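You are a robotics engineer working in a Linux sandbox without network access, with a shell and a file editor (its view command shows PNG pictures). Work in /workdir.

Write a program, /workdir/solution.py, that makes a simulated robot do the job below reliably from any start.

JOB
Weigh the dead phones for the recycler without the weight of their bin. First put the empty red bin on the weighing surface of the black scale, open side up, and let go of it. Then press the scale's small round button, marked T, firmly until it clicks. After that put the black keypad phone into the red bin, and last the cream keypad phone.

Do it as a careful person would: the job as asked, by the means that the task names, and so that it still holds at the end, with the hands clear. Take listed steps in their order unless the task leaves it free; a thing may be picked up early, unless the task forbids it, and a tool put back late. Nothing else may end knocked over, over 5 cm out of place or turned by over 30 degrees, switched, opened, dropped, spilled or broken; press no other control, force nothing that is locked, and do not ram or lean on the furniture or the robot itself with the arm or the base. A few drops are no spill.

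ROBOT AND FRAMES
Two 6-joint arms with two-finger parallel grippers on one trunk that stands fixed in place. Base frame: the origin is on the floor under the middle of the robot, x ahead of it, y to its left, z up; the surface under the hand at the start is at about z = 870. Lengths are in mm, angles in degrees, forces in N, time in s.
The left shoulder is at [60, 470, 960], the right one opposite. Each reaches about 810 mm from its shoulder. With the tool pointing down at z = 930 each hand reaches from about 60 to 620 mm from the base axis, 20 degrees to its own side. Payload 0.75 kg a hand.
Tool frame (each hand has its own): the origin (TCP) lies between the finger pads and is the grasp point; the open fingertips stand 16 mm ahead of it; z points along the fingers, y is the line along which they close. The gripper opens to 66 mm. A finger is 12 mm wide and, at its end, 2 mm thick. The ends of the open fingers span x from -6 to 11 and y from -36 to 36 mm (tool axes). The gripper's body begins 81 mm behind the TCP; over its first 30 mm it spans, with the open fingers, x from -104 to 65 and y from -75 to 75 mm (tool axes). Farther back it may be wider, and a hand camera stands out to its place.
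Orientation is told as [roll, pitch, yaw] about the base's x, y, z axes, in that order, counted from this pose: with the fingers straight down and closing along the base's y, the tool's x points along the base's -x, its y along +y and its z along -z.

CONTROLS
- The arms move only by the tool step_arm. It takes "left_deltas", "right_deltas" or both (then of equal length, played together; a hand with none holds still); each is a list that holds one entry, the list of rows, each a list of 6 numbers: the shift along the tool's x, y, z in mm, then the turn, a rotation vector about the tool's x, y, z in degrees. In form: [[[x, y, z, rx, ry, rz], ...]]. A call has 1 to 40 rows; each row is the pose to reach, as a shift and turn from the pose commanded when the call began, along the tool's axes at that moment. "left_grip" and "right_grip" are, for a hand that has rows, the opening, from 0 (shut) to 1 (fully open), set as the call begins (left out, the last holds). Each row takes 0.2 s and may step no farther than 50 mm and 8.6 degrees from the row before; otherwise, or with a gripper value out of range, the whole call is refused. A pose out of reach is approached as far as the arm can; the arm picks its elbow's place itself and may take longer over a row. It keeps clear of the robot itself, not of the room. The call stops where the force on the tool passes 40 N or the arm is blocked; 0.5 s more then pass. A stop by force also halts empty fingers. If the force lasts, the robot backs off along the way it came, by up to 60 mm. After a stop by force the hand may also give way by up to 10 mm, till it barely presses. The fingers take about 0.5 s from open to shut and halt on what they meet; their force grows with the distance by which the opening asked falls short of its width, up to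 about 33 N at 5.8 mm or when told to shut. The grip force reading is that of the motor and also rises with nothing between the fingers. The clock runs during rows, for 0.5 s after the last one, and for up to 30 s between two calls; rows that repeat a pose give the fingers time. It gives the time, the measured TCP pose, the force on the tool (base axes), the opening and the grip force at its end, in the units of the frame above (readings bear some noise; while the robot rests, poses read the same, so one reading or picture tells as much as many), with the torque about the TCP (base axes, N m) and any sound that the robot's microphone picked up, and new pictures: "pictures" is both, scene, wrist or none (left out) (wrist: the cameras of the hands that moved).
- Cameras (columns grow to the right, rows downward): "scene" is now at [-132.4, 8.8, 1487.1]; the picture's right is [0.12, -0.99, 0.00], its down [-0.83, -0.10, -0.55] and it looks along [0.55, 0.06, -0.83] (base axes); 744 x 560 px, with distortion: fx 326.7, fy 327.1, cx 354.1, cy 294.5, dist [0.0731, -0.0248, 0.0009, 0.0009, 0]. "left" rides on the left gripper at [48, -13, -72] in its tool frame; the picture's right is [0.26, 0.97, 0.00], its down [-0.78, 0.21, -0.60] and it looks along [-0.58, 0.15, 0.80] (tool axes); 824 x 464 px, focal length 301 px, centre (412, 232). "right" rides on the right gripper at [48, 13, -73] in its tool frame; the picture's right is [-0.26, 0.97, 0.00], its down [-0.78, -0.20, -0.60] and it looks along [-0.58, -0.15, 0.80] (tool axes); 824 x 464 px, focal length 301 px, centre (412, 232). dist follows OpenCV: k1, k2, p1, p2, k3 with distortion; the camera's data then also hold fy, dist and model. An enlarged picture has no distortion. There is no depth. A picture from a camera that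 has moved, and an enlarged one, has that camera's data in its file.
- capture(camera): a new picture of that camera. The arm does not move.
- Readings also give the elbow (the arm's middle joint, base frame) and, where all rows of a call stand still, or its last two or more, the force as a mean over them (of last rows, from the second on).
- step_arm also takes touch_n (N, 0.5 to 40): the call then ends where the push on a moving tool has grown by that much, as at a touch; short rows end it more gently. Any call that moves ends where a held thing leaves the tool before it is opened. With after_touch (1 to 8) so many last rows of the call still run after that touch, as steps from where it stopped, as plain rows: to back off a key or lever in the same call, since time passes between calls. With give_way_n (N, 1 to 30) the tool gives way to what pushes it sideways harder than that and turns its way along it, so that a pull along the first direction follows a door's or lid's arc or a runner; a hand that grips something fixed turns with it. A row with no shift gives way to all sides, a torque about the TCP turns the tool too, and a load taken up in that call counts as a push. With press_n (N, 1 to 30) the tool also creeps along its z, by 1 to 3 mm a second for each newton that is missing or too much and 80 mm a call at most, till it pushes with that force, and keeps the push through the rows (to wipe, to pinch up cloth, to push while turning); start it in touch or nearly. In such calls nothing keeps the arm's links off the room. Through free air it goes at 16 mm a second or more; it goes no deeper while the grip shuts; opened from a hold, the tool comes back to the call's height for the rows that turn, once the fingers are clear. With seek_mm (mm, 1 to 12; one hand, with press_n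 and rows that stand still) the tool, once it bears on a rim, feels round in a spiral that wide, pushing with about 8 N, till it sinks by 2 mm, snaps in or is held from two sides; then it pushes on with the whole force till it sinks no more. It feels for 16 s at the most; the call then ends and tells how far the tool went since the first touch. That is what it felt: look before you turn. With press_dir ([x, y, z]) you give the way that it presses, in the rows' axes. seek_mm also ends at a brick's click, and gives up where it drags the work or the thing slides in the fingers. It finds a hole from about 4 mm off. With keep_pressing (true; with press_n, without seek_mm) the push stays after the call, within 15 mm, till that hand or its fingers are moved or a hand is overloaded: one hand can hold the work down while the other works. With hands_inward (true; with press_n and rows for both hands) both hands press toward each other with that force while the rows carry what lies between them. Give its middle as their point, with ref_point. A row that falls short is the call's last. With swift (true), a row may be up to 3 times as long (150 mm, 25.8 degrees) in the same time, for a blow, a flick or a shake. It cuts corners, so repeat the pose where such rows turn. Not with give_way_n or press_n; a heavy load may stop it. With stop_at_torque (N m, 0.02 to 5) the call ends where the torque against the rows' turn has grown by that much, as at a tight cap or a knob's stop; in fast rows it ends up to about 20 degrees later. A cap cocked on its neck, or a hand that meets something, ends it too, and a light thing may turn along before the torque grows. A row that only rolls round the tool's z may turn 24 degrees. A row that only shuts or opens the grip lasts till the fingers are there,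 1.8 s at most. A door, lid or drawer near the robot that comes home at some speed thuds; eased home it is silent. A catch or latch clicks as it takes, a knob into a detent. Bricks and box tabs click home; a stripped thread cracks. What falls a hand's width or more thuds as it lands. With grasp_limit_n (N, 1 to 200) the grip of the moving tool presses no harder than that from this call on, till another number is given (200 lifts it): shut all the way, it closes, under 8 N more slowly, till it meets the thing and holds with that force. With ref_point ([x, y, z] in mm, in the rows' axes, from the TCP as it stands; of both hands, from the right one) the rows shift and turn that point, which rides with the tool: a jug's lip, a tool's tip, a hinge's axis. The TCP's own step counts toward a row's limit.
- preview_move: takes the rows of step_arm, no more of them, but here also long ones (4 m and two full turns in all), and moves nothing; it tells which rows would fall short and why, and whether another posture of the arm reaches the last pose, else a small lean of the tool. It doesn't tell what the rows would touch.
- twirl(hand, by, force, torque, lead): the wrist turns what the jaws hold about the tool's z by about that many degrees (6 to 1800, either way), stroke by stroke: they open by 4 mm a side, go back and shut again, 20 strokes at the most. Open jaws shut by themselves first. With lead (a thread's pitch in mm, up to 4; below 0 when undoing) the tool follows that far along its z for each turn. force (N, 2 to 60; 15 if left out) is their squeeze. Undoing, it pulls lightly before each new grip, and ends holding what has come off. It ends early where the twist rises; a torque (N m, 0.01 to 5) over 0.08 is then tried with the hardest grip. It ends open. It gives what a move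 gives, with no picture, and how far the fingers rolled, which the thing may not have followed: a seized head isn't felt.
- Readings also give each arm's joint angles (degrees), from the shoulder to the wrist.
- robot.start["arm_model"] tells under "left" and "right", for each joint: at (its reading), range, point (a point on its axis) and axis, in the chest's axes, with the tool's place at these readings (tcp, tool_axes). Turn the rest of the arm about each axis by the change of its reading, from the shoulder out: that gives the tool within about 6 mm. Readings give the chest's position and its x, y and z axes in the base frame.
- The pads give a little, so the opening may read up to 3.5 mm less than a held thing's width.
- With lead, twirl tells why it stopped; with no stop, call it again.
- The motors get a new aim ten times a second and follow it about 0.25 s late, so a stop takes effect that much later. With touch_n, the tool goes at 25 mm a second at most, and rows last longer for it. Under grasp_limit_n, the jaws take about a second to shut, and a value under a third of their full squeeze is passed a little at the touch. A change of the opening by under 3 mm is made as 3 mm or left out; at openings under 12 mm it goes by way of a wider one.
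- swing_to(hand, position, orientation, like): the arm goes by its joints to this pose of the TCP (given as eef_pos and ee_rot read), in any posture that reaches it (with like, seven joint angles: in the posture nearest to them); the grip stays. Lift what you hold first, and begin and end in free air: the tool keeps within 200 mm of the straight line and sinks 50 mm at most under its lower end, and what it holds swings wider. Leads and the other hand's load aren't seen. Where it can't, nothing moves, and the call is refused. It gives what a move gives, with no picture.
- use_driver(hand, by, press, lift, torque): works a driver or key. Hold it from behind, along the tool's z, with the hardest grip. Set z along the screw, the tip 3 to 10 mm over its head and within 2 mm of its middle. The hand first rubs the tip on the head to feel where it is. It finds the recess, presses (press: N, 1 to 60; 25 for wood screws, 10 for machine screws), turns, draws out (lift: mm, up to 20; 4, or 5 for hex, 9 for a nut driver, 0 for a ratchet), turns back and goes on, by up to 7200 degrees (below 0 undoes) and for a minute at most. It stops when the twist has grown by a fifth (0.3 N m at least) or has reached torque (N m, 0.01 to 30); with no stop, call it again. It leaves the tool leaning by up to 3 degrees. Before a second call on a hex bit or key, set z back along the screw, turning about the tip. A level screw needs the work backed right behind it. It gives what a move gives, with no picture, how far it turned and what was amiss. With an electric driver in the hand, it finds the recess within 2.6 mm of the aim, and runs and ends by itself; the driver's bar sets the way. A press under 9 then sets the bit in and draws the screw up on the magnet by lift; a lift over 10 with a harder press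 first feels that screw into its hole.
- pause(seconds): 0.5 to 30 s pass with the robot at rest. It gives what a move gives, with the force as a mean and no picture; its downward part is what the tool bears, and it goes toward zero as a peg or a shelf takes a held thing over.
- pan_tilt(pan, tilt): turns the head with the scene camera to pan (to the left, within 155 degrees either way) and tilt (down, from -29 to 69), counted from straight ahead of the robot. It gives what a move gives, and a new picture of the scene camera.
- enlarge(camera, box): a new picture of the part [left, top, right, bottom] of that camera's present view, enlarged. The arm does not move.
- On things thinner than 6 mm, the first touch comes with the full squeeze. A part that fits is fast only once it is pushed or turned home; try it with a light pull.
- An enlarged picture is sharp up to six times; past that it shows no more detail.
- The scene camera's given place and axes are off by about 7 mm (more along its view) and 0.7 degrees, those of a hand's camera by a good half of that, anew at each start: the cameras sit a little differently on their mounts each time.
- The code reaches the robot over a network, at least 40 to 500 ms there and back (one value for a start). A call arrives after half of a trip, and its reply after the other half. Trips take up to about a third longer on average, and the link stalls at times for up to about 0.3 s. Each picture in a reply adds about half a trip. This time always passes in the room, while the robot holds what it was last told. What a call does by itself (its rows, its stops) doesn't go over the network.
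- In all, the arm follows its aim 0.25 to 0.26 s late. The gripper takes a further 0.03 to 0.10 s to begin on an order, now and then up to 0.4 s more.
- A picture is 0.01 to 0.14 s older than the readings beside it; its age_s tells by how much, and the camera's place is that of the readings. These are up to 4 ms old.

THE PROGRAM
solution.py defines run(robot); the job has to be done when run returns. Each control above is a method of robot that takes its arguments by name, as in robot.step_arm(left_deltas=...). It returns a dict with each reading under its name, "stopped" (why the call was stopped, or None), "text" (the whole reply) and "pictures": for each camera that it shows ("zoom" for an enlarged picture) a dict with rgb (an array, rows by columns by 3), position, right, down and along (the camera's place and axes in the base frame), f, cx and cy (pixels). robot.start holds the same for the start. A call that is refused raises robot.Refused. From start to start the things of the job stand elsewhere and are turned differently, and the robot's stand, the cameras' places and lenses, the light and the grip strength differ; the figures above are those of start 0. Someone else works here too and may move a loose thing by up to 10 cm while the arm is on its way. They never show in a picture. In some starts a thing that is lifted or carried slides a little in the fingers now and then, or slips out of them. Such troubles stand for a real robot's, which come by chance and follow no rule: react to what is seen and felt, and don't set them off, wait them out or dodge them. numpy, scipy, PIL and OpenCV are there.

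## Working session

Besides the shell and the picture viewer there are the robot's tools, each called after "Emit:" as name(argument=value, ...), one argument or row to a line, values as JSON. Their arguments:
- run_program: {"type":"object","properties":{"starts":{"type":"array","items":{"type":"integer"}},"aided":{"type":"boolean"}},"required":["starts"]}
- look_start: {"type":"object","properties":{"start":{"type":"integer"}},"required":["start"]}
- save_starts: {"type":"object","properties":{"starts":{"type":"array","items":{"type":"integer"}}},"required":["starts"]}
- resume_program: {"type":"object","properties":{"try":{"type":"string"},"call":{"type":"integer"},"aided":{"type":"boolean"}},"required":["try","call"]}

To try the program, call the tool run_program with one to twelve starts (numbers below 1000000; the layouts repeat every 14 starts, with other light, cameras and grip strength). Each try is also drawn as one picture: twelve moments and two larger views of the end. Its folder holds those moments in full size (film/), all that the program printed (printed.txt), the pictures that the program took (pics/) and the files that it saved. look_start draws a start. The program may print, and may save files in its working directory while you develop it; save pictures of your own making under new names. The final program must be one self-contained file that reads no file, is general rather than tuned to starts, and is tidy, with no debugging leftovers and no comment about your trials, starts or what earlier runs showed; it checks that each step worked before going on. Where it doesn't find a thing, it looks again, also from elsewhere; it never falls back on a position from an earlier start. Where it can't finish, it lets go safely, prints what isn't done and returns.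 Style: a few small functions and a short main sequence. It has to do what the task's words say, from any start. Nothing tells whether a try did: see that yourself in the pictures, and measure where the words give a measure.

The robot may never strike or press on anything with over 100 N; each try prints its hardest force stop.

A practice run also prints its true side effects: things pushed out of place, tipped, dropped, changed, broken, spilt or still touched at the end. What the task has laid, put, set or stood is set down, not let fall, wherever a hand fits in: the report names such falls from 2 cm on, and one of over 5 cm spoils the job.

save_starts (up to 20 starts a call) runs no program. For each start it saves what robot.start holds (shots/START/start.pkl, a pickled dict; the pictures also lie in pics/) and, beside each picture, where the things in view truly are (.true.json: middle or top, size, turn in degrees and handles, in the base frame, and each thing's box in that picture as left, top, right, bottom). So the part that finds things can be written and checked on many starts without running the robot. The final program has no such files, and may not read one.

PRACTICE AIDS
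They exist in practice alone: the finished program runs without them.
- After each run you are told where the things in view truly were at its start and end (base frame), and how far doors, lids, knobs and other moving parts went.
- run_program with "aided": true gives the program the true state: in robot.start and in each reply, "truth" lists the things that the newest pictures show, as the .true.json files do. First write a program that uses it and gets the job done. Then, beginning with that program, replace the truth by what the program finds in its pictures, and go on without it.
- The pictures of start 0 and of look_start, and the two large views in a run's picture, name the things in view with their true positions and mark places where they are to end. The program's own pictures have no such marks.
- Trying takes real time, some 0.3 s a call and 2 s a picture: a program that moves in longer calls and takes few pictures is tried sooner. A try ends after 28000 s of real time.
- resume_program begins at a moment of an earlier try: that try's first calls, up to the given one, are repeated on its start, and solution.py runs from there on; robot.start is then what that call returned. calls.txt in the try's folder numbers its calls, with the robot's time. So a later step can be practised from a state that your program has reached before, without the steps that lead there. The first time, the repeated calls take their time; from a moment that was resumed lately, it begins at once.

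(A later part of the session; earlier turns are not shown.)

```bash
cd /workdir; cat src/b_vision.py
```

```text
# ---------------------------------------------------------------- vision

@dataclass
class View:
    """An undistorted picture with its camera's pose and a mask of the pixels to trust."""
    rgb: np.ndarray
    pose: np.ndarray
    focal: float
    centre: np.ndarray
    clear: np.ndarray

    @classmethod
    def of(cls, picture, balance):
        rgb = cv2.GaussianBlur(np.float32(picture["rgb"] * balance), (0, 0), 0.8)
        pose = frame(*picture["position"])
        pose[:3, :3] = Rotation.from_matrix(np.transpose([picture[k] for k in ("right", "down", "along")])).as_matrix()
        return cls(rgb, pose, picture["f"], np.array([picture["cx"], picture["cy"]]) - 0.5, np.ones_like(rgb[..., 0]))

    @property
    def eye(self):
        return self.pose[:3, 3]

    def pixels(self, points):
        seen = (points - self.eye) @ self.pose[:3, :3]
        return np.clip(seen[..., :2] / np.maximum(seen[..., 2:], 0.5) * self.focal + self.centre, -3e4, 3e4)

    def without(self, bodies, margin=4):
        """The same view, with the pixels covered by these convex bodies no longer trusted."""
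        clear = self.clear.copy()
        for points in bodies:
            points = points[(points - self.eye) @ self.pose[:3, 2] > 1]
            if len(points) > 2:
                hull = cv2.convexHull(np.int32(self.pixels(points)))
                cv2.fillConvexPoly(clear, hull, 0)
                cv2.polylines(clear, [hull], True, 0, 2 * margin)
        return replace(self, clear=clear)


def sample(image, pixels):
    return cv2.remap(np.float32(image), np.float32(pixels), None, cv2.INTER_LINEAR)


def white_balance(picture):
    """Channel gains that make the greater part of a picture grey."""
    logs = np.log(picture["rgb"][::4, ::4].reshape(-1, 3) + 4.0)
    return np.exp(-np.median(logs - logs.mean(axis=1, keepdims=True), axis=0))


def colour_mix(name):
    """Weights of red, green and blue under which the named thing is brighter than its surroundings."""
    mixes = {"bin": (1, -1, 0), "cabinet": (-1, 0, 1), "cream phone": (0, 2, -1), "display": (0, 1, 0)}
    return np.array(mixes.get(name, (-0.8, -0.2, 0)))


def tone(rgb, name):
    """A map in which the named thing stands out."""
    logs = np.log(rgb + 8)
    if name == "stamp":
        return np.clip((logs @ [0, 1, -1] - 0.15) / 0.15, 0, 1) * (logs @ [1, -1, 0] > 0.1)
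    level = logs @ colour_mix(name)
    if name == "bin":
        return np.clip((level - 0.45) / 0.3, 0, 1)
    if name == "cabinet":
        span = rgb.shape[1] // 9 | 1
        bars = np.pad(np.float32(np.clip((level - 0.35) / 0.2, 0, 1)), span)
        return cv2.morphologyEx(bars, cv2.MORPH_CLOSE, np.ones((span, span)))[span:-span, span:-span]
    return level


def template(thing, eye, cell):
    """How a thing looks when the picture is spread on the plane of its top, and where that counts."""
    top = thing.place + thing.size[2] * UP
    shell = thing.body()
    spread = eye + (shell - eye) * (top[2] - eye[2]) / (shell[:, 2:] - eye[2]) - top
    if thing.name == "cream phone":
        spread = spread[len(spread) // 2:]
    if thing.name == "stamp":
        spread[len(spread) // 2:] *= 0.3
    border = 12 if thing.size[0] < 120 else 24
    half = int((np.abs(spread[:, :2]).max() + border) / cell) + 1

    def drawn(points):
        image = np.zeros((2 * half + 1,) * 2, np.uint8)
        return cv2.fillConvexPoly(image, cv2.convexHull(np.int32((points[:, :2] / cell + half) * 16)), 1, shift=4)

    values = np.float32(drawn(spread))
    support = cv2.distanceTransform(1 - drawn(spread), cv2.DIST_L2, 3) <= border / cell
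    if thing.mark:
        ring = outline(*thing.mark[2:], 0)[0] + [*thing.mark[:2], 0]
        values[drawn(thing.world(ring) - thing.place) > 0] = -0.3 if thing.name == "scale" else -1.5
    return values * support, np.float32(support)


def search(view, guess, reach, turns):
    """The best match within reach of a guess, turned by one of turns, and its correlation."""
    cell = max(1.5, reach / 130, guess.size[:2].max() / 60)
    half = int((reach + 0.8 * guess.size[:2].max() + guess.size[2]) / cell)
    offsets = np.stack(np.meshgrid(*[np.arange(-half, half + 1) * cell] * 2, [0.0]), -1)[:, :, 0]
    pixels = view.pixels(guess.place + guess.size[2] * UP + offsets)
    known = np.float32(sample(view.clear, pixels) > 0.99)
    image = sample(tone(view.rgb * view.clear[..., None], guess.name), pixels) * known
    best = (guess, -1.0)
    for angle in turns:
        thing = replace(guess, yaw=guess.yaw + angle)
        values, support = template(thing, view.eye, cell)
        pairs = [(known, support), (image, support), (image ** 2, support),
                 (known, values), (known, values ** 2), (image, values)]
        count, *sums = (cv2.filter2D(a, -1, b / support.sum(), borderType=cv2.BORDER_CONSTANT) for a, b in pairs)
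        count = np.maximum(count, 0.02)
        mean, square, want, want_square, product = (total / count for total in sums)
        spread = (np.abs(square - mean ** 2) + 0.01) * (np.abs(want_square - want ** 2) + 0.02)
        score = (product - mean * want) / np.sqrt(spread) * np.minimum(1, count / (0.5 if reach < 100 else 0.9)) ** 0.5
        score[np.abs(offsets).max(axis=-1) > reach] = -1
        peak = np.unravel_index(score.argmax(), score.shape)
        if score[peak] > best[1]:
            best = (replace(thing, place=guess.place + offsets[peak]), float(score[peak]))
    return best


def thing_edges(thing, eye):
    """Points on a thing's visible edges, the edges' directions, and the way its tone falls across them."""
    length, width, height, radius, inset = SHAPES[thing.name]
    points, normals = outline(length, width, radius)
    sight = thing.local(eye) - points - height * UP
    facing = np.sum(sight * normals, axis=1, keepdims=True)
    foot = (facing * height > inset * sight[:, 2:]) & (thing.name != "cream phone")
    bevel = 2.0 if "phone" in thing.name or thing.name == "scale" else 0.0
    grazing = unit(sight[:, 2:] * normals + np.where(facing > 0, 0.6 * sight[:, 2:], -facing) * UP)
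    points = points + np.where(foot, -inset * normals, height * UP + bevel * (grazing - normals - UP))
    if thing.mark:
        ring, outward = outline(*thing.mark[2:], 0, 1.5)
        points, normals = np.vstack([points, ring + [*thing.mark[:2], height]]), np.vstack([normals, -outward])
    normals = thing.world(normals) - thing.place
    return thing.world(points), np.cross(UP, normals), normals


def fingertip_edges(opening):
    """The same for the outline of both fingertips, in the hand frame."""
    corners = np.array([(-10.1, 13.1, 26), (-5.3, 0.3, 0), (5.2, 0.2, 0), (13.6, 2.4, 26)]) + [0, opening / 2, 0]
    points = np.vstack([np.linspace(a, b, 16)[2:-2] for a, b in zip(corners, corners[1:])])
    along = np.repeat(unit(np.diff(corners, axis=0)), 12, axis=0)
    outward = np.repeat([[-1.0, 0, -0.5], [0, -1.0, 0], [0.5, -1.0, 0]], 12, axis=0)
    return [np.vstack([part, part * [1, -1, 1]]) for part in (points, along, outward)]


def edge_normals(view, points, along, outward):
    pixels = view.pixels(points)
    normals = unit(view.pixels(points + 0.1 * along) - pixels)[:, ::-1] * [1, -1]
    return normals * np.sign(np.sum(normals * (view.pixels(points + 0.1 * outward) - pixels), axis=1, keepdims=True))


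def edge_offsets(view, name, pixels, normals, span):
    """Offset and weight of the nearest fitting edge across each pixel, and whether that pixel is seen."""
    steps = np.arange(-span - 1, span + 1.25, 0.5)
    lines = pixels[:, None] + steps[:, None] * normals[:, None]
    rgb, trusted = sample(view.rgb, lines), sample(view.clear, lines) > 0.99
    profile = rgb @ colour_mix(name) / (rgb.mean(axis=(1, 2))[:, None] + 10)
    fall = (profile[:, :-4] - profile[:, 4:]) * (trusted[:, :-4] & trusted[:, 4:])
    seen, steps = trusted[:, np.abs(steps) <= 2].all(axis=1), steps[2:-2]
    peak = np.clip((fall * np.exp(-0.5 * (steps / span) ** 2)).argmax(axis=1), 1, len(steps) - 2)
    before, strength, after = (fall[np.arange(len(peak)), peak + k] for k in (-1, 0, 1))
    nudge = np.clip(0.25 * (after - before) / np.maximum(2 * strength - before - after, 1e-3), -0.75, 0.75)
    return steps[peak] + nudge, np.clip(strength / 0.15 - 0.3, 0, 1) * seen, seen


def align(view, name, edges, pivot, leeway, spans=(16, 10, 6, 4, 3, 3)):
    """The motion that lays edges on the picture, and the share of them that then fit.

    leeway holds the likely size of each of the motion's coordinates in the pivot's frame.
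    """
    points, along, outward = edges
    change = np.zeros(6)

    def motion(by):
        return pivot @ frame(*(by * leeway).T) @ inv(pivot)

    for span in spans:
        moved = apply(motion(change), points)
        pixels, normals = view.pixels(moved), edge_normals(view, moved, along, outward)
        offsets, weight, seen = edge_offsets(view, name, pixels, normals, span)
        slopes = np.sum((view.pixels(apply(motion(change + 0.01 * np.eye(6)), points)) - pixels) * normals, -1) / 0.01
        step = np.zeros(6)
        for _ in range(5):
            miss = offsets - step @ slopes
            weighted = slopes * weight / (1 + (miss / (0.25 * span)) ** 2) ** 2 / 6
            step = np.linalg.solve(weighted @ slopes.T + np.eye(6), weighted @ offsets - change)
        change += step
    return motion(change), np.sum((np.abs(miss) < 1.5) & (weight > 0.3)) / max(seen.sum(), 30)


def mounting(view, opening):
    """The hand camera's pose in the hand frame as its own fingertips show it, and how well they fit."""
    edges = fingertip_edges(opening)
    normals = edge_normals(view, *edges)
    shifts = np.stack(np.meshgrid(*[np.arange(-12, 12.1, 0.8)] * 3), -1).reshape(-1, 1, 3)
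    pixels, grey = view.pixels(edges[0] + shifts), np.log(view.rgb.mean(axis=2) + 15)
    rise = sample(grey, pixels + 2 * normals) - sample(grey, pixels - 2 * normals)
    view = replace(view, pose=frame(*-shifts[np.clip(rise, -0.1, 0.5).mean(axis=1).argmax(), 0]) @ view.pose)
    motion, fitting = align(view, "fingers", edges, frame(), [2, 2, 2, 0.3, 0.3, 0.3], (4, 3, 3))
    return inv(motion) @ view.pose, fitting


def displacement(view, thing, reach, leeway):
    """The motion from where a thing is expected to where the view shows it, its match and its fit."""
    rough, score = search(view, thing, reach, range(-12, 13, 3))
    motion, fitting = align(view, thing.name, thing_edges(rough, view.eye), rough.pose, leeway)
    return motion @ rough.pose @ inv(thing.pose), score, fitting


def locate(view, guess, reach, turns):
    """A thing as the view shows it at the guess's height, how sure that is, and how far off the camera is."""
    thing, _ = search(view, guess, reach, turns)
    if thing.name == "stamp":
        thing, score = search(view, thing, 20, range(-12, 13, 4))
        return thing, 1.7 * score, np.zeros(3)
    motion, score, fitting = displacement(view, thing, 20, [8, 8, 15, 4, 1, 1])
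    seen = coordinates(motion @ thing.pose)
    shift = (seen[:3] - view.eye) * (guess.place[2] - seen[2]) / (seen[2] - view.eye[2])
    return replace(thing, place=seen[:3] + shift, yaw=seen[3]), score * fitting, shift


class Scene:
    """What the cameras have found on the counter."""
    TURNS = {"bin": range(0, 180, 15), "scale": range(-45, 46, 15), "cabinet": range(-24, 25, 8), "stamp": [0],
             "black phone": range(0, 180, 15), "cream phone": range(0, 360, 15)}

    def __init__(self, robot):
        self.robot, self.things, self.head_shift = robot, {}, None

    def __getitem__(self, name):
        return self.things[name]

    @property
    def counter(self):
        return Thing("counter", self["cabinet"].world(COUNTER_MIDDLE), self["cabinet"].yaw)

    def others(self, *names):
        return [thing for name, thing in self.things.items() if name not in names]

    def stowed(self, name):
        return name != "bin" and name in self.things and self[name].place[2] > COUNTER_Z + 10

    def head_view(self, pan):
        wide = self.robot.pan_tilt(pan=pan, tilt=46)["pictures"]["scene"]
        box = np.array([-0.68, -0.56, 0.68, 0.46]) * wide["f"] + [wide["cx"], wide["cy"]] * 2
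        box = np.clip(box, 0, wide["rgb"].shape[1::-1] * 2).astype(int).tolist()
        return View.of(self.robot.enlarge(camera="scene", box=box)["pictures"]["zoom"], white_balance(wide))

    def guesses(self, name):
        """Where and how widely to search for a thing: where it last was, then everywhere."""
        if name in self.things:
            yield self[name], 20, [0]
        small = name == "stamp" or "phone" in name
        middle, reach = (self.counter.place, 295) if small else (np.array([480.0, 0.0, COUNTER_Z]), 360)
        yield from [(Thing(name, middle), reach, self.TURNS[name])] * 3
        if name == "cream phone":
            yield Thing(name, middle, face_up=False), reach, range(0, 180, 15)

    def find(self, view, name):
        """Note where a view shows a thing. Gives the camera's error, or None if the thing is not seen."""
        larger = list(self.TURNS)[:min(4, list(self.TURNS).index(name))]
        view = view.without([thing.body() for thing in self.others() if thing.name in larger], 2)
        for guess, reach, turns in self.guesses(name):
            thing, certainty, shift = locate(view, guess, reach, turns)
            if certainty > 0.55:
                if name == "bin" and "scale" in self.things:
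                    height = COUNTER_Z + SEAT[2] * (self["scale"].outside(thing.place) < 25)
                    thing = locate(view, replace(thing, place=np.r_[thing.place[:2], height]), 40, [0])[0]
                self.things[name] = thing
                return shift
            if reach > 100:
                view = view.without([thing.body()])
        return None

    def survey(self):
        """Find everything with the head camera, turning the head as long as something is not seen."""
        missing = [name for name in self.TURNS if not self.stowed(name)]
        for pan in (2, -12, 16):
            view = self.head_view(pan)
            if self.head_shift is None:
                self.find(view, "bin")
                self.head_shift = self.find(view, "scale")
            if self.head_shift is not None:
                view = replace(view, pose=nudged(view.pose, self.head_shift))
                for name in list(missing):
                    if (name in ("bin", "scale", "cabinet") or "cabinet" in self.things) \
                            and self.find(view, name) is not None:
                        missing.remove(name)
            if not missing:
                return
        for name in {"bin", "scale", "cabinet"}.intersection(missing):
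            raise Trouble(f"the {name} is not to be seen")
```

```bash
cd /workdir; cat src/c_arm.py src/d_plan.py
```

```text
# ---------------------------------------------------------------- the arms

def eased(count):
    return (1 - np.cos(np.linspace(0, np.pi, count + 1)[1:])) / 2


def strides(poses):
    """Shift and turn of the tool from each pose to the next."""
    steps = inv(poses[:-1] @ TOOL) @ poses[1:] @ TOOL
    return norm(steps[:, :3, 3], axis=1), norm(turn_of(steps), axis=1)


class Hand:
    """One arm with its gripper and camera. Poses are true ones: the measured error is allowed for."""

    def __init__(self, robot, name):
        self.robot, self.name, self.reading = robot, name, robot.start
        self.side = 1 if name == "left" else -1
        self.shoulder = np.add(robot.start["chest position"], robot.start["arm_model"][name]["point"][1])
        self.home = frame(255, 440 * self.side, COUNTER_Z + 195)
        self.body = edge_points(body_blocks(self.side))
        self.aim = self.read_pose
        self.sag, self.friction, self.slack = SAG.copy(), FRICTION.copy(), np.zeros(6)
        self.shift, self.twist = np.zeros(3), np.zeros(3)
        self.mount = self.balance = None
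        self.load = self.hold = None

    @property
    def read_pose(self):
        return frame(*self.reading[f"{self.name}_eef_pos"], *self.reading[f"{self.name}_ee_rot"][::-1]) @ frame(*-TOOL[:3, 3])

    @property
    def pose(self):
        return nudged(self.read_pose, self.shift, self.twist)

    @property
    def opening(self):
        return self.reading[f"{self.name}_opening"]

    def points(self, opening):
        return np.vstack([finger_points(round(opening)), self.body])

    def wrist(self, poses):
        """The way from the shoulder to the wrist joint."""
        return apply(nudged(poses, -self.shift, -self.twist), WRIST[None])[..., 0, :] - self.shoulder

    def within_reach(self, poses, reach=FULL_REACH):
        """The poses, leaned toward the shoulder about the fingertips as far as the arm's length needs."""
        for _ in range(6):
            wrist = self.wrist(poses)
            excess = np.maximum(norm(wrist, axis=-1, keepdims=True) - reach, 0)
            if excess.max() < 0.5:
                break
            poses = nudged(poses, np.zeros(3), unit(np.cross(wrist, poses[..., :3, 2])) * np.minimum(excess / 3.5, 15))
        return poses

    def joints(self, poses):
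        """Joint angles, from the shoulder out, for poses as the motors read them."""
        wrist = apply(poses, WRIST[None])[..., 0, :] - self.shoulder
        span = np.minimum(norm(wrist, axis=-1), UPPER_ARM + FOREARM - 0.1)
        upper = np.arccos((UPPER_ARM ** 2 + span ** 2 - FOREARM ** 2) / (2 * UPPER_ARM * span))
        upper = -np.degrees(upper + np.arcsin(unit(wrist)[..., 2]))
        elbow = np.degrees(np.arccos((span ** 2 - UPPER_ARM ** 2 - FOREARM ** 2) / (2 * UPPER_ARM * FOREARM)))
        rest = inv(frame(yaw=heading(wrist), pitch=upper + elbow)) @ poses @ frame(pitch=90)
        rest = Rotation.from_matrix(rest[..., :3, :3].reshape(-1, 3, 3)).as_euler("XYX", degrees=True)
        return np.concatenate([np.stack([heading(wrist), upper, elbow], -1), rest.reshape(wrist.shape)], -1)

    def poses_at(self, joints):
        waist, upper, elbow, forearm, pitch, roll = joints.T
        return (frame(*self.shoulder, waist, upper) @ frame(UPPER_ARM, pitch=elbow) @ frame(FOREARM, roll=forearm)
                @ frame(pitch=pitch, roll=roll) @ frame(pitch=-90) @ frame(*-WRIST))

    def spelled(self, pose):
        """A pose's coordinates, its yaw counted the way round that the last joint can turn."""
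        values, outward = coordinates(pose), heading(pose[:3, 3] - self.shoulder)
        values[3] = outward + wrap(values[3] - outward)
        return values

    def command(self, poses, **options):
        """Send poses to the arm as they are."""
        steps = inv(self.aim @ TOOL) @ poses @ TOOL
        rows = np.c_[steps[:, :3, 3], turn_of(steps)].tolist()
        self.reading = self.robot.step_arm(**{f"{self.name}_deltas": [rows]}, **options)
        self.aim = poses[-1]
        if self.reading["stopped"]:
            self.aim, self.slack = self.read_pose, np.zeros(6)
            raise Trouble(f"the {self.name} arm was stopped: {self.reading['stopped']}")

    def follow(self, poses, free=True):
        """Move along poses, leading each joint by its lag; a move through free air teaches that lag."""
        wanted = self.joints(nudged(self.within_reach(poses), -self.shift, -self.twist))
        aims = [self.joints(self.aim)]
        for joints, step in zip(wanted, np.diff([self.joints(self.read_pose), *wanted], axis=0)):
            self.slack = np.clip(self.slack + step / 0.08, -1, 1)
            ends = np.array([aims[-1], joints + self.sag + self.friction * self.slack])
            shift, turn = strides(self.poses_at(ends))
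            aims.extend(np.linspace(*ends, 2 + int(max(shift[0] / 42, turn[0] / 7.5)))[1:])
        for first in range(1, len(aims), 40):
            self.command(self.poses_at(np.array(aims[first:first + 40])))
        if free:
            miss = np.clip(wanted[-1] - self.joints(self.read_pose), -2, 2)
            self.sag += 0.7 * miss
            self.friction = np.clip(self.friction + 0.3 * miss * self.slack, 0.5 * FRICTION, 1.6 * FRICTION)

    def go(self, goal, step=10.0, free=True):
        """Move straight to a pose."""
        start, end = self.spelled(self.pose), self.spelled(goal)
        count = 2 + int(max(norm((end - start)[:3]) / step, norm((end - start)[3:]) / 3))
        self.follow(frame(*(start + np.outer(eased(count), end - start)).T), free)

    def grip(self, opening):
        self.command(np.array([self.aim] * 3), **{f"{self.name}_grip": min(opening / FULL_OPENING, 1.0)})

    def picture(self):
        return self.robot.capture(camera=self.name)["pictures"][self.name]

    def calibrate(self):
        """Find how the camera really sits on the hand, turning the hand for a better background if need be."""
        found = []
        for yaw in (0, 40, -40):
            self.go(self.home @ frame(yaw=yaw), 20)
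            picture = self.picture()
            self.balance = white_balance(picture)
            view = View.of(picture, self.balance)
            found.append(mounting(replace(view, pose=inv(self.read_pose) @ view.pose), self.opening))
            if found[-1][1] > 0.8:
                break
        self.mount = max(found, key=lambda result: result[1])[0]

    def view(self, picture, pose):
        """The picture as seen from a hand at that pose, without the fingers."""
        view = replace(View.of(picture, self.balance), pose=pose @ self.mount)
        return view.without([apply(pose, part) for part in finger_blocks(self.opening)], 6)

    def sight(self, thing, hiding, leeway, picture=None):
        """Correct the hand's pose by a thing whose place is known; hiding are the things that may cover it."""
        view = self.view(picture or self.picture(), self.pose).without([other.body() for other in hiding], 6)
        if self.load:
            view = view.without([apply(self.pose @ inv(self.hold), self.load.shell())], 10)
        motion, score, fitting = displacement(view, thing, leeway + 15, [8, 8, 6, 3, 2, 2])
        pose = inv(motion) @ self.pose
        TRACE('sight', self, view, thing, motion, score, fitting)
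        if score < 0.4 or fitting < 0.65 or norm((pose - self.pose)[:3, 3]) > leeway:
            raise Lost(thing.name)
        self.shift, self.twist = (pose - self.read_pose)[:3, 3], turn_of(pose @ inv(self.read_pose))

    def check_load(self, picture):
        """Measure how the held thing sits in the fingers."""
        view = self.view(picture, self.load.pose @ self.hold)
        motion, score, fitting = displacement(view, self.load, 20, [5, 5, 4, 4, 5, 5])
        TRACE('load', self, view, self.load, motion, score, fitting)
        if score > 0.4 and fitting > 0.65:
            self.hold = inv(self.load.pose) @ inv(motion) @ self.load.pose @ self.hold
            return True
        return False


# ---------------------------------------------------------------- planning

HOLD_BOUNDS = [(0, 7.99), (-30, 30), (-45, 45), (-8, 8), (-25, 25)]
SPOT_BOUNDS = [(-0.5, 0.5), (-0.5, 0.5), (-200, 200), (-15, 15), (0, 18)]


@dataclass
class Plan:
    """Which hand takes a thing how, and at which spot of which site it leaves it."""
    hand: Hand
    hold: np.ndarray
    site: Thing
    spot: np.ndarray
    cost: float


def cheapest(cost, bounds, rounds=80):
    """The parameters within bounds that cost least, and that cost; cost takes one array a parameter."""
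    result = differential_evolution(lambda values: cost(*values), bounds, strategy="randtobest1bin", maxiter=rounds,
                                    tol=0, recombination=0.8, seed=0, polish=False, vectorized=True, updating="deferred")
    return result.x, result.fun


def crowding(points, obstacles, hollow=False, ease=4.5):
    """A cost that rises steeply as sets of points near obstacles, and passes 100 where they touch."""
    gaps = np.array([thing.gap(points, hollow and thing.name == "bin").min(axis=-1) for thing in obstacles]) / ease
    return 100 * np.where(gaps > 0, np.exp(-np.abs(gaps)), 1 - gaps).sum(axis=0)


def strain(hand, poses, opening, obstacles, touched, hollow=False):
    """What speaks against a hand at poses and on its way down to them; only the fingers may meet touched."""
    cost = 4 * (np.maximum(norm(hand.wrist(poses), axis=-1) - EASY_REACH, 0)
                + np.maximum(np.abs(hand.joints(poses)[..., 3:]) - [120, 118, 158], 0).sum(axis=-1))
    way = np.array([nudged(poses, lift * UP) for lift in ((0, 35, 70) if hollow else (0, 50))])
    cost += crowding(apply(hand.within_reach(way, EASY_REACH), hand.points(opening)), obstacles, hollow).max(axis=0)
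    return cost + crowding(apply(poses, hand.body), touched)


def grip_opening(thing):
    return 44.0 if thing.name == "bin" else min(thing.size[1] + 20, FULL_OPENING)


def release_opening(thing):
    return 36.0 if thing.name == "bin" else thing.size[1] + 11


def holds(thing, side, along, lean, roll, skew):
    """Poses of the hand in the frame of the thing it grips, and what speaks against each."""
    side = np.floor(side)
    if thing.name == "bin":
        wall = np.where(side % 2, thing.size[1], thing.size[0]) / 2 - BIN_WALL
        hold = frame(yaw=90 * side) @ frame(wall, along, thing.size[2] - 40, 90 + 180 * (side // 4), lean)
        return hold, 0.8 * np.abs(along) + 0.3 * np.abs(lean) + 6 * (side % 2)
    height = 1.5 + 4 * sine(lean) + thing.size[1] / 2 * sine(roll)
    hold = frame(along * thing.size[0] / 100, 0, height, 180 * (side // 4) + skew, lean, roll)
    return hold, 0.025 * along ** 2 + 0.01 * lean ** 2 + 3 * np.abs(roll) + 1.5 * np.abs(skew)


def spots(thing, site, x, y, yaw, tilt, drop):
    """Poses in which to let go of a thing on the scale, in the bin or on the counter, and their cost."""
    if site.name == "scale":
        return site.pose @ frame(*SEAT, 180 * np.round(yaw / 180)), 0 * yaw
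    fall = drop + thing.size[0] / 2 * sine(tilt)
    room = site.size - (180 if site.name == "counter" else 50)
    cost = 1.2 * fall + 0.1 * fall ** 2
    if site.name == "bin":
        cost = cost + 25 * (thing.name == "black phone") * np.exp(-(y * room[1] / 22) ** 2)
    return site.pose @ frame(x * room[0], y * room[1], fall + BIN_WALL * (site.name == "bin"), yaw, tilt), cost


def pick_cost(hand, scene, thing, poses):
    return strain(hand, poses, grip_opening(thing), scene.others(thing.name), [thing, scene.counter])


def release_cost(hand, scene, thing, site, spot, hold):
    obstacles = [other for other in scene.others(thing.name) if other.name != "scale" or site.name == "counter"]
    return (strain(hand, spot @ hold, release_opening(thing), obstacles, [scene.counter], site.name == "bin")
            + crowding(apply(spot, thing.shell()), obstacles, site.name == "bin", 3.5))


def turning(first, second):
    return np.abs(wrap(heading(first[..., :3, 0]) - heading(second[..., :3, 0])))


def plan_transfer(hand, scene, thing, site, taker=None):
    """The best way for a hand to take a thing to a site, from where the taker, if any, can take it on."""
    def cost(*values):
        hold, awkward = holds(thing, *values[:5])
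        spot, untidy = spots(thing, site, *values[5:10])
        total = (awkward + pick_cost(hand, scene, thing, thing.pose @ hold) + 0.03 * turning(thing.pose, spot)
                 + untidy + release_cost(hand, scene, thing, site, spot, hold))
        if taker:
            flat, (hold, awkward) = spots(thing, site, *values[5:8], 0, 0)[0], holds(thing, 0, 0, values[10], 0, 0)
            total += 5 * awkward + pick_cost(taker, scene, thing, flat @ hold)
            total += crowding(apply(flat, thing.shell()), scene.others(thing.name), ease=10.0)
        return total

    values, least = cheapest(cost, HOLD_BOUNDS + SPOT_BOUNDS + [(-25, 25)] * bool(taker))
    return Plan(hand, holds(thing, *values[:5])[0], site, spots(thing, site, *values[5:10])[0], least)


def plan_release(hand, scene, site, planned):
    """The best spot near the planned one for what the hand holds, as it really holds it."""
    def cost(*values):
        spot, untidy = spots(hand.load, site, *values)
        return (untidy + release_cost(hand, scene, hand.load, site, spot, hand.hold)
                + 0.2 * (turning(planned, spot) + norm((spot - planned)[..., :2, 3], axis=-1)))

    values, least = cheapest(cost, SPOT_BOUNDS, 50)
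    TRACE('release', values, least)
    if least > 180:
        raise Trouble(f"there is no room to set the {hand.load.name} down")
    return spots(hand.load, site, *values)[0]


def plan_press(hand, scene):
    """The best pose for pushing the button down with shut fingers, and its cost."""
    def poses(yaw, lean, roll):
        return scene["scale"].pose @ frame(*BUTTON + 2 * UP, yaw, lean, roll)

    def cost(yaw, lean, roll):
        return (strain(hand, poses(yaw, lean, roll), 0, scene.others("scale"), [scene["scale"]])
                + crowding(apply(poses(yaw, lean, roll), hand.points(0)), [scene["bin"]], ease=9.0)
                + 0.3 * np.abs(yaw) + 0.02 * (lean ** 2 + roll ** 2) + 0.05 * norm(hand.wrist(poses(yaw, lean, roll)), axis=-1))

    values, least = cheapest(cost, [(-40, 40), (-30, 5), (-25, 25)], 40)
    return poses(*values), least


def route(hand, goal, obstacles):
    """Poses from where the hand is to a goal, along a curve bent clear of the obstacles."""
    start, end, points = hand.spelled(hand.pose), hand.spelled(goal), hand.points(hand.opening)
    if hand.load:
        points = np.vstack([points, apply(inv(hand.hold), hand.load.shell())])

    def curve(times, *bend):
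        controls = [start + np.stack([*bend[k:k + 3], *[0 * bend[0]] * 3], -1) for k in (0, 4)]
        controls = [control + (end - start) * np.stack([0 * bend[0] + share] * 3 + [bend[k]] * 3, -1)
                    for control, share, k in zip(controls, (1 / 3, 2 / 3), (3, 7))]
        t = times[:, None, None]
        values = (1 - t) ** 3 * start + 3 * t * (1 - t) * ((1 - t) * controls[0] + t * controls[1]) + t ** 3 * end
        return hand.within_reach(frame(*np.moveaxis(values, -1, 0)))

    def cost(*bend):
        poses = curve(np.linspace(0, 1, 14), *bend)
        length = norm(np.diff(poses[..., :3, 3], axis=0), axis=-1).sum(axis=0)
        inward = np.maximum(230 - poses[..., 0, 3], 0).max(axis=0)
        return 0.03 * length + inward + crowding(apply(poses, points), obstacles, ease=10.0).mean(axis=0)

    bend = np.array([0, 0, 0, 1 / 3, 0, 0, 0, 2 / 3])[:, None]
    if crowding(apply(curve(np.linspace(0, 1, 20), *bend), points), obstacles, ease=10.0).max() > 8:
        bend = cheapest(cost, [(-250, 60), (-120, 120), (-40, 200), (0, 1)] * 2, 16)[0][:, None]
    poses = curve(np.linspace(0, 1, 40), *bend)[:, 0]
    crowded = crowding(apply(poses, points), obstacles)
    TRACE('route', bend.T, crowded.max(), crowded[[0, -1]])
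    if crowded.max() > max(70, 1.1 * crowded[0], 1.1 * crowded[-1]):
        raise Trouble(f"the {hand.name} hand has no clear way")
    shifts, turns = strides(poses)
    return curve(eased(3 + int(max(shifts.sum() / 20, turns.sum() / 4))), *bend)[:, 0]
```

```bash
cd /workdir; cat t1.py t9.py t10.py t5.py t7.py; ls runs runs/*| head -80
```

```text
import pickle,json,time,glob
from mont import mont
exec(compile(''.join(open(f).read() for f in sorted(glob.glob('src/*.py'))),'all','exec'))
np.set_printoptions(precision=1,suppress=True,linewidth=200)
NM={'scrap bin':('bin',90),'parts scale':('scale',90),'black keypad phone':('black phone',90),'cream keypad phone':('cream phone',90),'rubber stamp':('stamp',90)}
def truth(r):
    T={}
    for t in r['truth'] if 'truth' in r else r['things']:
        if t['name'] in NM:
            n,o=NM[t['name']]; T[n]=Thing(n,np.array([*t['centre'][:2],t['foot_top_z'][0]]),t['yaw']+o)
    return T
def draw(view,things,motion=np.eye(4),gain=1):
    im=np.uint8(np.clip(view.rgb*gain,0,255))[...,::-1].copy()
    im[view.clear==0]//=2
    for t in things:
        for p in view.pixels(apply(motion,thing_edges(t,view.eye)[0])): cv2.circle(im,tuple(np.int32(p*16)),12,(0,255,0),-1,cv2.LINE_AA,4)
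    return im
def readpose(r,h):
    return frame(*r[h+'_eef_pos'],*r[h+'_ee_rot'][::-1])@frame(-4.5,0,-16)
S=[15,16,18,19,21,22,23]
def logs(): return {s:pickle.load(open(f'runs/004_start{s}/log.pkl','rb')) for s in S}
TRACE=lambda *a:None
from t1 import *
import sys
class FR:
    def __init__(s,st): s.start=st
CAB=pickle.load(open('cab.pkl','rb')) if glob.glob('cab.pkl') else None
def layout(k):
    st=pickle.load(open(f'shots/{k}/start.pkl','rb')); T={}; dr={}
    for kk in (k,k+14):
      for f in glob.glob(f'shots/{kk}/pics/*.true.json'):
        j=json.load(open(f)); T.update(truth(j)); dr.update({t['name']:t for t in j['things'] if 'cabinet drawer' in t['name']})
    sc=Scene(FR(st)); sc.things=T
    if not dr:
        T['cabinet']=Thing('cabinet',T['scale'].world(np.array([260,0,0.])),T['scale'].yaw); return sc,[Hand(sc.robot,h) for h in('left','right')]
    n,d=next(iter(dr.items())); yaw=heading(-np.array(d['axis'])); col={'left':1.5,'second':.5,'third':-.5,'right':-1.5}[n.split()[1]]
    T['cabinet']=Thing('cabinet',np.r_[d['centre'][:2],870.]+frame(yaw=yaw)[:3,:3]@[4,-col*97,0],yaw)
    return sc,[Hand(sc.robot,h) for h in('left','right')]
if __name__=='__main__':
  for k in range(14):
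    try: sc,H=layout(k)
    except Exception as e: print(k,e); continue
    print(k,{n[:5]:(int(t.place[0]),int(t.place[1]),int(wrap(t.yaw))) for n,t in sc.things.items()})
  h=H[1]; q=h.joints(h.read_pose); print(q,h.reading['right_joint angles'],np.abs(h.poses_at(q)-h.read_pose).max())
from t9 import *
def show(p):
    a=coordinates(p.hold); b=coordinates(inv(p.site.pose)@p.spot)
    return f'{p.hand.name[0]} {p.cost:4.0f} hold{np.int32(np.round(a))} {p.site.name[:3]}{np.int32(np.round(b[:5]))}'
if __name__=='__main__':
  for k in map(int,sys.argv[1:]):
    sc,H=layout(k); t0=time.time()
    sc.things['bin']=Thing('bin',sc['scale'].world(SEAT),sc['scale'].yaw)
    P=[(plan_press(h,sc),h) for h in H]; (pp,c),h=min(P,key=lambda x:x[0][1]); print(k,'press',h.name,coordinates(pp)[3:],round(c))
    for n in ['black phone','cream phone']:
      for lim in (55,90,150):
        near=[h for h in H if norm(sc[n].place-h.shoulder)<740]
        P=[plan_transfer(h,sc,sc[n],sc['bin']) for h in near]; p=min(P,key=lambda p:p.cost)
        if p.cost>lim:
            taker=min(H,key=lambda h:norm(sc['bin'].place-h.shoulder))
            p=min([plan_transfer(h,sc,sc[n],sc.counter,taker) for h in near],key=lambda p:p.cost)
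        print('  ',n[:5],show(p),[round(q.cost) for q in P])
        c=coordinates(p.spot); sc.things[n]=Thing(n,np.r_[c[:2],891 if p.site.name=='bin' else 870],c[3])
        if p.site.name=='bin': break
from t1 import *
LG=logs()
class Fake:
    def __init__(s,L): s.L=L; s.n=0
    def pan_tilt(s,**k): s.n+=1; return s.L[3][2]
    def enlarge(s,**k): return s.L[4][2]
ims=[]
for s in S:
    L=LG[s]; TT={**truth(L[0][2]),**truth(L[4][2])}
    f=Fake(L); sc=Scene(f); t0=time.time(); sc.survey('black phone','cream phone'); t1=time.time(); sc.survey(); o=[]
    for n,t in sc.things.items():
        if n in TT: o.append(f'{n[:5]} {(t.place-TT[n].place)[:2]} {wrap(t.yaw-TT[n].yaw,180):.1f}')
        else: o.append(f"cab {sc['scale'].local(t.place)[:2]} {t.yaw-sc['scale'].yaw:.1f}")
    print(s,f.n,f'{t1-t0:.1f} {time.time()-t1:.1f}',' | '.join(o))
    v=sc.head_view(2); v=replace(v,pose=nudged(v.pose,sc.head_shift))
    ims.append(draw(v,sc.others())[20:480,40:700])
cv2.imwrite('v/a.jpg',mont(ims[1:],3))
from t1 import *
LG=logs(); ims=[]
for s in S:
    L=LG[s]; v=View.of(L[4][2]['pictures']['zoom'],white_balance(L[3][2]['pictures']['scene'])); print(s)
    for n in ['bin','scale','cabinet']:
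        g=Thing(n,np.array([480.,0,870])); t,sc,sh=locate(v,g,360,Scene.TURNS[n])
        if n=='scale': v=replace(v,pose=nudged(v.pose,sh))
        v=v.without([t.world(t.shell())],2)
    G=np.stack(np.meshgrid(np.arange(150,-600,-2.),np.arange(400,-400,-2.),[0.],indexing='ij'),-1)[:,:,0]
    im=np.uint8(np.clip(sample(v.rgb,v.pixels(t.world(G)))*1.3,0,255))[...,::-1].copy()
    cv2.rectangle(im,(200-135,75-40),(200+135,75+240),(0,255,0),1); cv2.rectangle(im,(200-98,75-40),(200+98,75+40),(0,255,255),1)
    ims.append(im)
cv2.imwrite('v/a.jpg',mont(ims,4,S))
runs:
002_start0
003_start3
004_start15
004_start16
004_start18
004_start19
004_start21
004_start22
004_start23

runs/002_start0:
calls.txt
film
film.png
log.pkl
pics
printed.txt
solution.py

runs/003_start3:
calls.txt
film
film.png
log.pkl
pics
printed.txt
solution.py

runs/004_start15:
calls.txt
film
film.png
log.pkl
pics
printed.txt
solution.py

runs/004_start16:
calls.txt
film
film.png
log.pkl
pics
printed.txt
solution.py

runs/004_start18:
calls.txt
film
film.png
log.pkl
pics
printed.txt
solution.py

runs/004_start19:
calls.txt
film
film.png
log.pkl
pics
printed.txt
solution.py

runs/004_start21:
calls.txt
film
film.png
log.pkl
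pics
printed.txt
solution.py

runs/004_start22:
calls.txt
film
film.png
log.pkl
pics
```

View /workdir/start0/pics/000_scene.png

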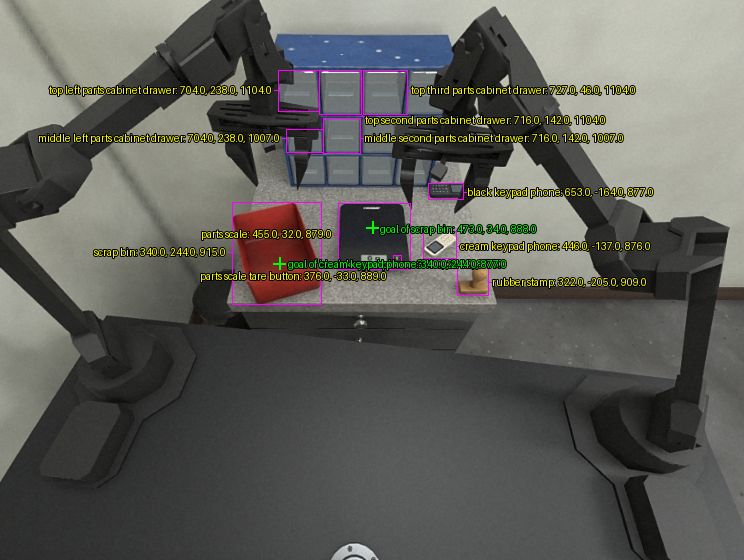

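```bash
cd /workdir; python t9.py; cat e3.py; cat devlib.py | head -120; cat mont.py; cat runs/004_start15/calls.txt | head -40
```

```text
0 {'bin': (340, 244, -64), 'black': (653, -164, -83), 'cream': (446, -137, 138), 'stamp': (322, -205, -171), 'scale': (455, 32, 7), 'cabin': (725, 94, 6)}
1 {'bin': (509, 243, -93), 'black': (617, -202, -156), 'cream': (493, -150, 36), 'stamp': (314, -179, -175), 'scale': (464, 48, 3), 'cabin': (722, 46, 2)}
2 {'bin': (432, 202, 54), 'black': (559, -185, 124), 'cream': (401, -240, 119), 'stamp': (287, -258, -176), 'scale': (438, -31, 2), 'cabin': (733, 10, 2)}
3 {'bin': (365, 271, 84), 'black': (494, -125, 111), 'cream': (267, -34, 100), 'scale': (457, 71, 0), 'stamp': (296, -148, -178), 'cabin': (717, 57, 0)}
4 {'bin': (502, 250, -63), 'black': (554, -133, -18), 'cream': (346, -90, -179), 'stamp': (303, -183, -177), 'scale': (461, 38, 1), 'cabin': (719, 41, 0)}
5 {'bin': (327, 296, 8), 'black': (532, -162, 26), 'cream': (280, -24, 123), 'stamp': (306, -130, -173), 'scale': (445, 104, 5), 'cabin': (704, 112, 5)}
6 {'bin': (382, 206, 58), 'black': (576, -200, -85), 'cream': (429, -200, -162), 'stamp': (278, -243, -174), 'scale': (421, -12, 4), 'cabin': (719, 39, 4)}
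7 {'bin': (412, 328, -79), 'black': (531, -149, 11), 'cream': (398, -9, -166), 'scale': (456, 133, 0), 'stamp': (298, -89, -178), 'cabin': (715, 103, 0)}
8 {'bin': (509, 198, 55), 'black': (494, -181, -162), 'cream': (256, -144, 170), 'stamp': (228, -211, 177), 'scale': (407, -7, -5), 'cabin': (705, -4, -5)}
9 {'bin': (404, 170, 89), 'black': (523, -281, -87), 'cream': (407, -303, -2), 'stamp': (254, -258, -180), 'scale': (422, -44, -2), 'cabin': (680, -71, -2)}
10 {'bin': (502, 227, 94), 'black': (578, -256, 109), 'cream': (437, -182, -174), 'stamp': (306, -206, 179), 'scale': (476, 6, -3), 'cabin': (735, -7, -3)}
11 {'bin': (530, 199, -90), 'black': (520, -164, -51), 'cream': (390, -240, 123), 'stamp': (317, -217, -180), 'scale': (485, -3, -2), 'cabin': (744, -12, -2)}
12 {'bin': (460, 193, 85), 'black': (595, -193, -135), 'cream': (499, -230, -69), 'stamp': (383, -242, -173), 'scale': (523, -9, 5), 'cabin': (782, 13, 5)}
13 {'bin': (536, 254, -7), 'black': (557, -141, 80), 'cream': (431, -151, 126), 'stamp': (348, -187, -180), 'scale': (516, 27, -2), 'cabin': (775, 17, -2)}
[ 60.6 -53.8  26.2   0.  118.4  60.6] [60.5, 24.9, 0.0, 37.6, 0.0, 118.3, 60.5] 6.539266905747354e-10
def reach(h,p,R,L=592):
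    S=np.array([60,470 if h=='left' else -470,960.]); p=np.array(p,float)
    for k in range(60):
        w=p-200*R[:,2]
        if np.linalg.norm(w-S)<L: break
        ax=np.cross(-R[:,2],S-p); R=Rot.from_rotvec(ax/np.linalg.norm(ax),degrees=True).as_matrix()@R
    return R
def run(robot):
    d=D(robot)
    T={t['name']:t for t in robot.start['truth']}
    d.go('left',[260,440,1080],ori(0),pictures='wrist'); d.go('right',[260,-440,1080],ori(0),pictures='wrist')
    r=d.call('pan_tilt',pan=2,tilt=46); c=r['pictures']['scene']
    f=c['f']
    r=d.call('enlarge',camera='scene',box=[int(c['cx']-.68*f),int(c['cy']-.56*f),int(c['cx']+.68*f),int(c['cy']+.46*f)])
    T.update({t['name']:t for t in r['truth']})
    def go(h,p,R,**kw):
        R=reach(h,p,R); d.go(h,p,R); d.go(h,p,R,**kw)
    b=T['scrap bin']; best=None
    for k,half in enumerate([100,75,100,75]):
        a=np.radians(b['yaw']+90*k); n=np.array([np.cos(a),np.sin(a),0]); p=np.array(b['centre'])+half*n
        s=np.linalg.norm(p[:2]-[60,470])
        if best is None or s<best[0]: best=(s,p,(np.degrees(a)+90+20+90)%180-90-20)
    for z in (1030,990): go('left',[*best[1][:2],z],ori(best[2]),pictures='wrist')
    bt=np.array(T['parts scale tare button']['centre'])
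    go('left',[300,200,1060],ori(0))
    go('left',[bt[0]-20,bt[1]+40,1020],ori(-20,15),pictures='wrist')
    d.go('left',[260,440,1080],ori(0))
    go('right',[bt[0]-30,bt[1]-20,1020],ori(0,15),pictures='wrist')
    go('right',[bt[0]-15,bt[1],950],ori(0,18),pictures='wrist',grip=0)
    go('right',[bt[0]-20,bt[1]-20,1020],ori(0,15),grip=1)
    for n in ['cream keypad phone','black keypad phone']:
        t=T[n]; p=np.array(t['centre']); yaw=(t['yaw']+90-30+90)%180-90+30
        if p[0]>570: continue
        go('right',[p[0]-10,p[1],1020],ori(yaw))
        go('right',[p[0],p[1],960],ori(yaw),pictures='wrist')
        go('right',[p[0],p[1],925],ori(yaw,10),pictures='wrist')
        go('right',[p[0]-10,p[1],1020],ori(yaw))
    d.save()
import pickle, time
import numpy as np, cv2
from scipy.spatial.transform import Rotation as Rot
R0=np.diag([-1.,1,-1])
LOG=[]
class D:
    def __init__(s,robot):
        s.r=robot; s.last=robot.start; s.n=0; s.log('start',{},robot.start)
    def log(s,name,kw,r):
        LOG.append((name,kw,r)); 
    def call(s,name,**kw):
        r=getattr(s.r,name)(**kw); s.n+=1
        if 'left_eef_pos' in r or 'right_eef_pos' in r: s.last={**s.last,**r}
        s.log(name,kw,r); return r
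    def save(s): pickle.dump(LOG,open('log.pkl','wb'))
    def pose(s,h):
        return np.array(s.last[h+'_eef_pos'],float), Rot.from_euler('xyz',s.last[h+'_ee_rot'],degrees=True).as_matrix()@R0
    def rows(s,h,p,R,step=30,turn=7):
        p0,Ra=s.pose(h); d=Ra.T@(np.array(p,float)-p0); w=np.degrees(Rot.from_matrix(Ra.T@R).as_rotvec())
        n=int(max(1,np.ceil(np.linalg.norm(d)/step),np.ceil(np.linalg.norm(w)/turn)))
        return [[float(v) for v in np.r_[d,w]*(k+1)/n] for k in range(n)]
    def go(s,h,p,R,step=30,grip=None,**kw):
        a={h+'_deltas':[s.rows(h,p,R,step)]}
        if grip is not None: a[h+'_grip']=grip
        r=s.call('step_arm',**a,**kw)
        q,Q=s.pose(h)
        print(s.n,h,'t',r['time_s'],'aim',np.round(p,1),'err',np.round(q-p,1),'rerr',np.round(np.degrees(Rot.from_matrix(Q@R.T).as_rotvec()),1),'F',r[h+'_wrist_force'],'open',r[h+'_opening'],r[h+'_finger_force'],r['stopped'])
        return r
def ori(yaw,lean=0,roll=0):
    return Rot.from_euler('ZYX',[yaw,-lean,roll],degrees=True).as_matrix()@R0
import sys, cv2, numpy as np
def mont(ims, cols, labels=None):
    h=max(i.shape[0] for i in ims); w=max(i.shape[1] for i in ims)
    rows=(len(ims)+cols-1)//cols
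    M=np.zeros((rows*h,cols*w,3),np.uint8)
    for k,i in enumerate(ims):
        i=i.copy()
        if labels: cv2.putText(i,str(labels[k]),(5,20),0,0.7,(0,255,255),2)
        M[k//cols*h:k//cols*h+i.shape[0],k%cols*w:k%cols*w+i.shape[1]]=i
    return M
1 2.4 s step_arm
2 6.0 s step_arm
3 7.8 s pan_tilt
4 8.7 s enlarge
5 12.7 s step_arm
6 13.8 s step_arm
7 15.4 s step_arm
8 16.6 s step_arm
9 20.7 s step_arm
10 21.9 s step_arm
11 24.3 s step_arm
12 25.6 s step_arm
13 29.9 s step_arm
14 33.8 s step_arm
15 35.1 s step_arm
16 36.9 s step_arm
17 38.1 s step_arm
18 39.9 s step_arm
19 41.6 s step_arm
20 43.7 s step_arm
21 44.9 s step_arm
22 46.4 s step_arm
23 47.6 s step_arm
24 49.2 s step_arm
25 50.4 s step_arm
26 52.5 s step_arm
27 53.7 s step_arm
```

```bash
cd /workdir; sed -i "s/sc.survey('black phone','cream phone')/sc.survey()/" t5.py; export OMP_NUM_THREADS=1; python t5.py
```

```text
15 2 5.9 1.7 bin [ 2.8 -3.5] -0.4 | scale [-0.7 -2.3] -1.0 | cab [262.6 -11.2] -0.2 | stamp [ 0.7 -3.3] 3.0 | black [-5.8 -3.4] -0.9 | cream [-4.  -2.5] -1.1
16 2 5.2 1.2 bin [-12.6  -1.2] -0.3 | scale [-11.   -1.2] 0.5 | cab [297.7  31.8] -0.1 | stamp [-4.  -4.1] 4.0 | black [-11.3  -0.2] -0.1 | cream [-10.2  -1.8] -0.3
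18 2 4.5 1.3 bin [-10.5  -1.1] 0.0 | scale [-9.6 -0.4] -0.4 | cab [261.3  -1.3] 0.2 | stamp [-3.8 -4.1] 5.0 | black [-9.6 -0.8] -0.1 | cream [-9.  -1.1] 0.3
19 2 4.4 1.2 bin [1.5 0.2] 0.4 | scale [3.1 1.6] 0.2 | cab [266.3 -12.3] 0.0 | stamp [5.9 0.4] -3.0 | black [2.5 1.1] 0.3 | cream [1.1 1.8] 0.3
21 2 4.4 1.3 bin [-4.7  5.3] 0.5 | scale [-5.3  5.6] 0.6 | cab [260.2 -33. ] 0.1 | stamp [1.7 3.7] 6.0 | black [-7.3  7.5] 1.0 | cream [-4.8  5.9] -0.3
22 2 4.6 1.3 bin [-17.2   9.5] -0.1 | scale [-15.2   8.9] 0.1 | cab [297.   28.1] 0.2 | stamp [-10.6   6. ] 11.0 | black [-15.9   9.3] 0.2 | cream [-14.5   6.8] 0.7
23 2 5.5 1.6 bin [13.   6.9] -0.1 | scale [13.5  7.5] -0.3 | cab [267.7 -20.8] 0.1 | stamp [15.8  5.5] 8.0 | black [13.1  6.4] -0.8 | cream [12.2  6.9] -0.2
```

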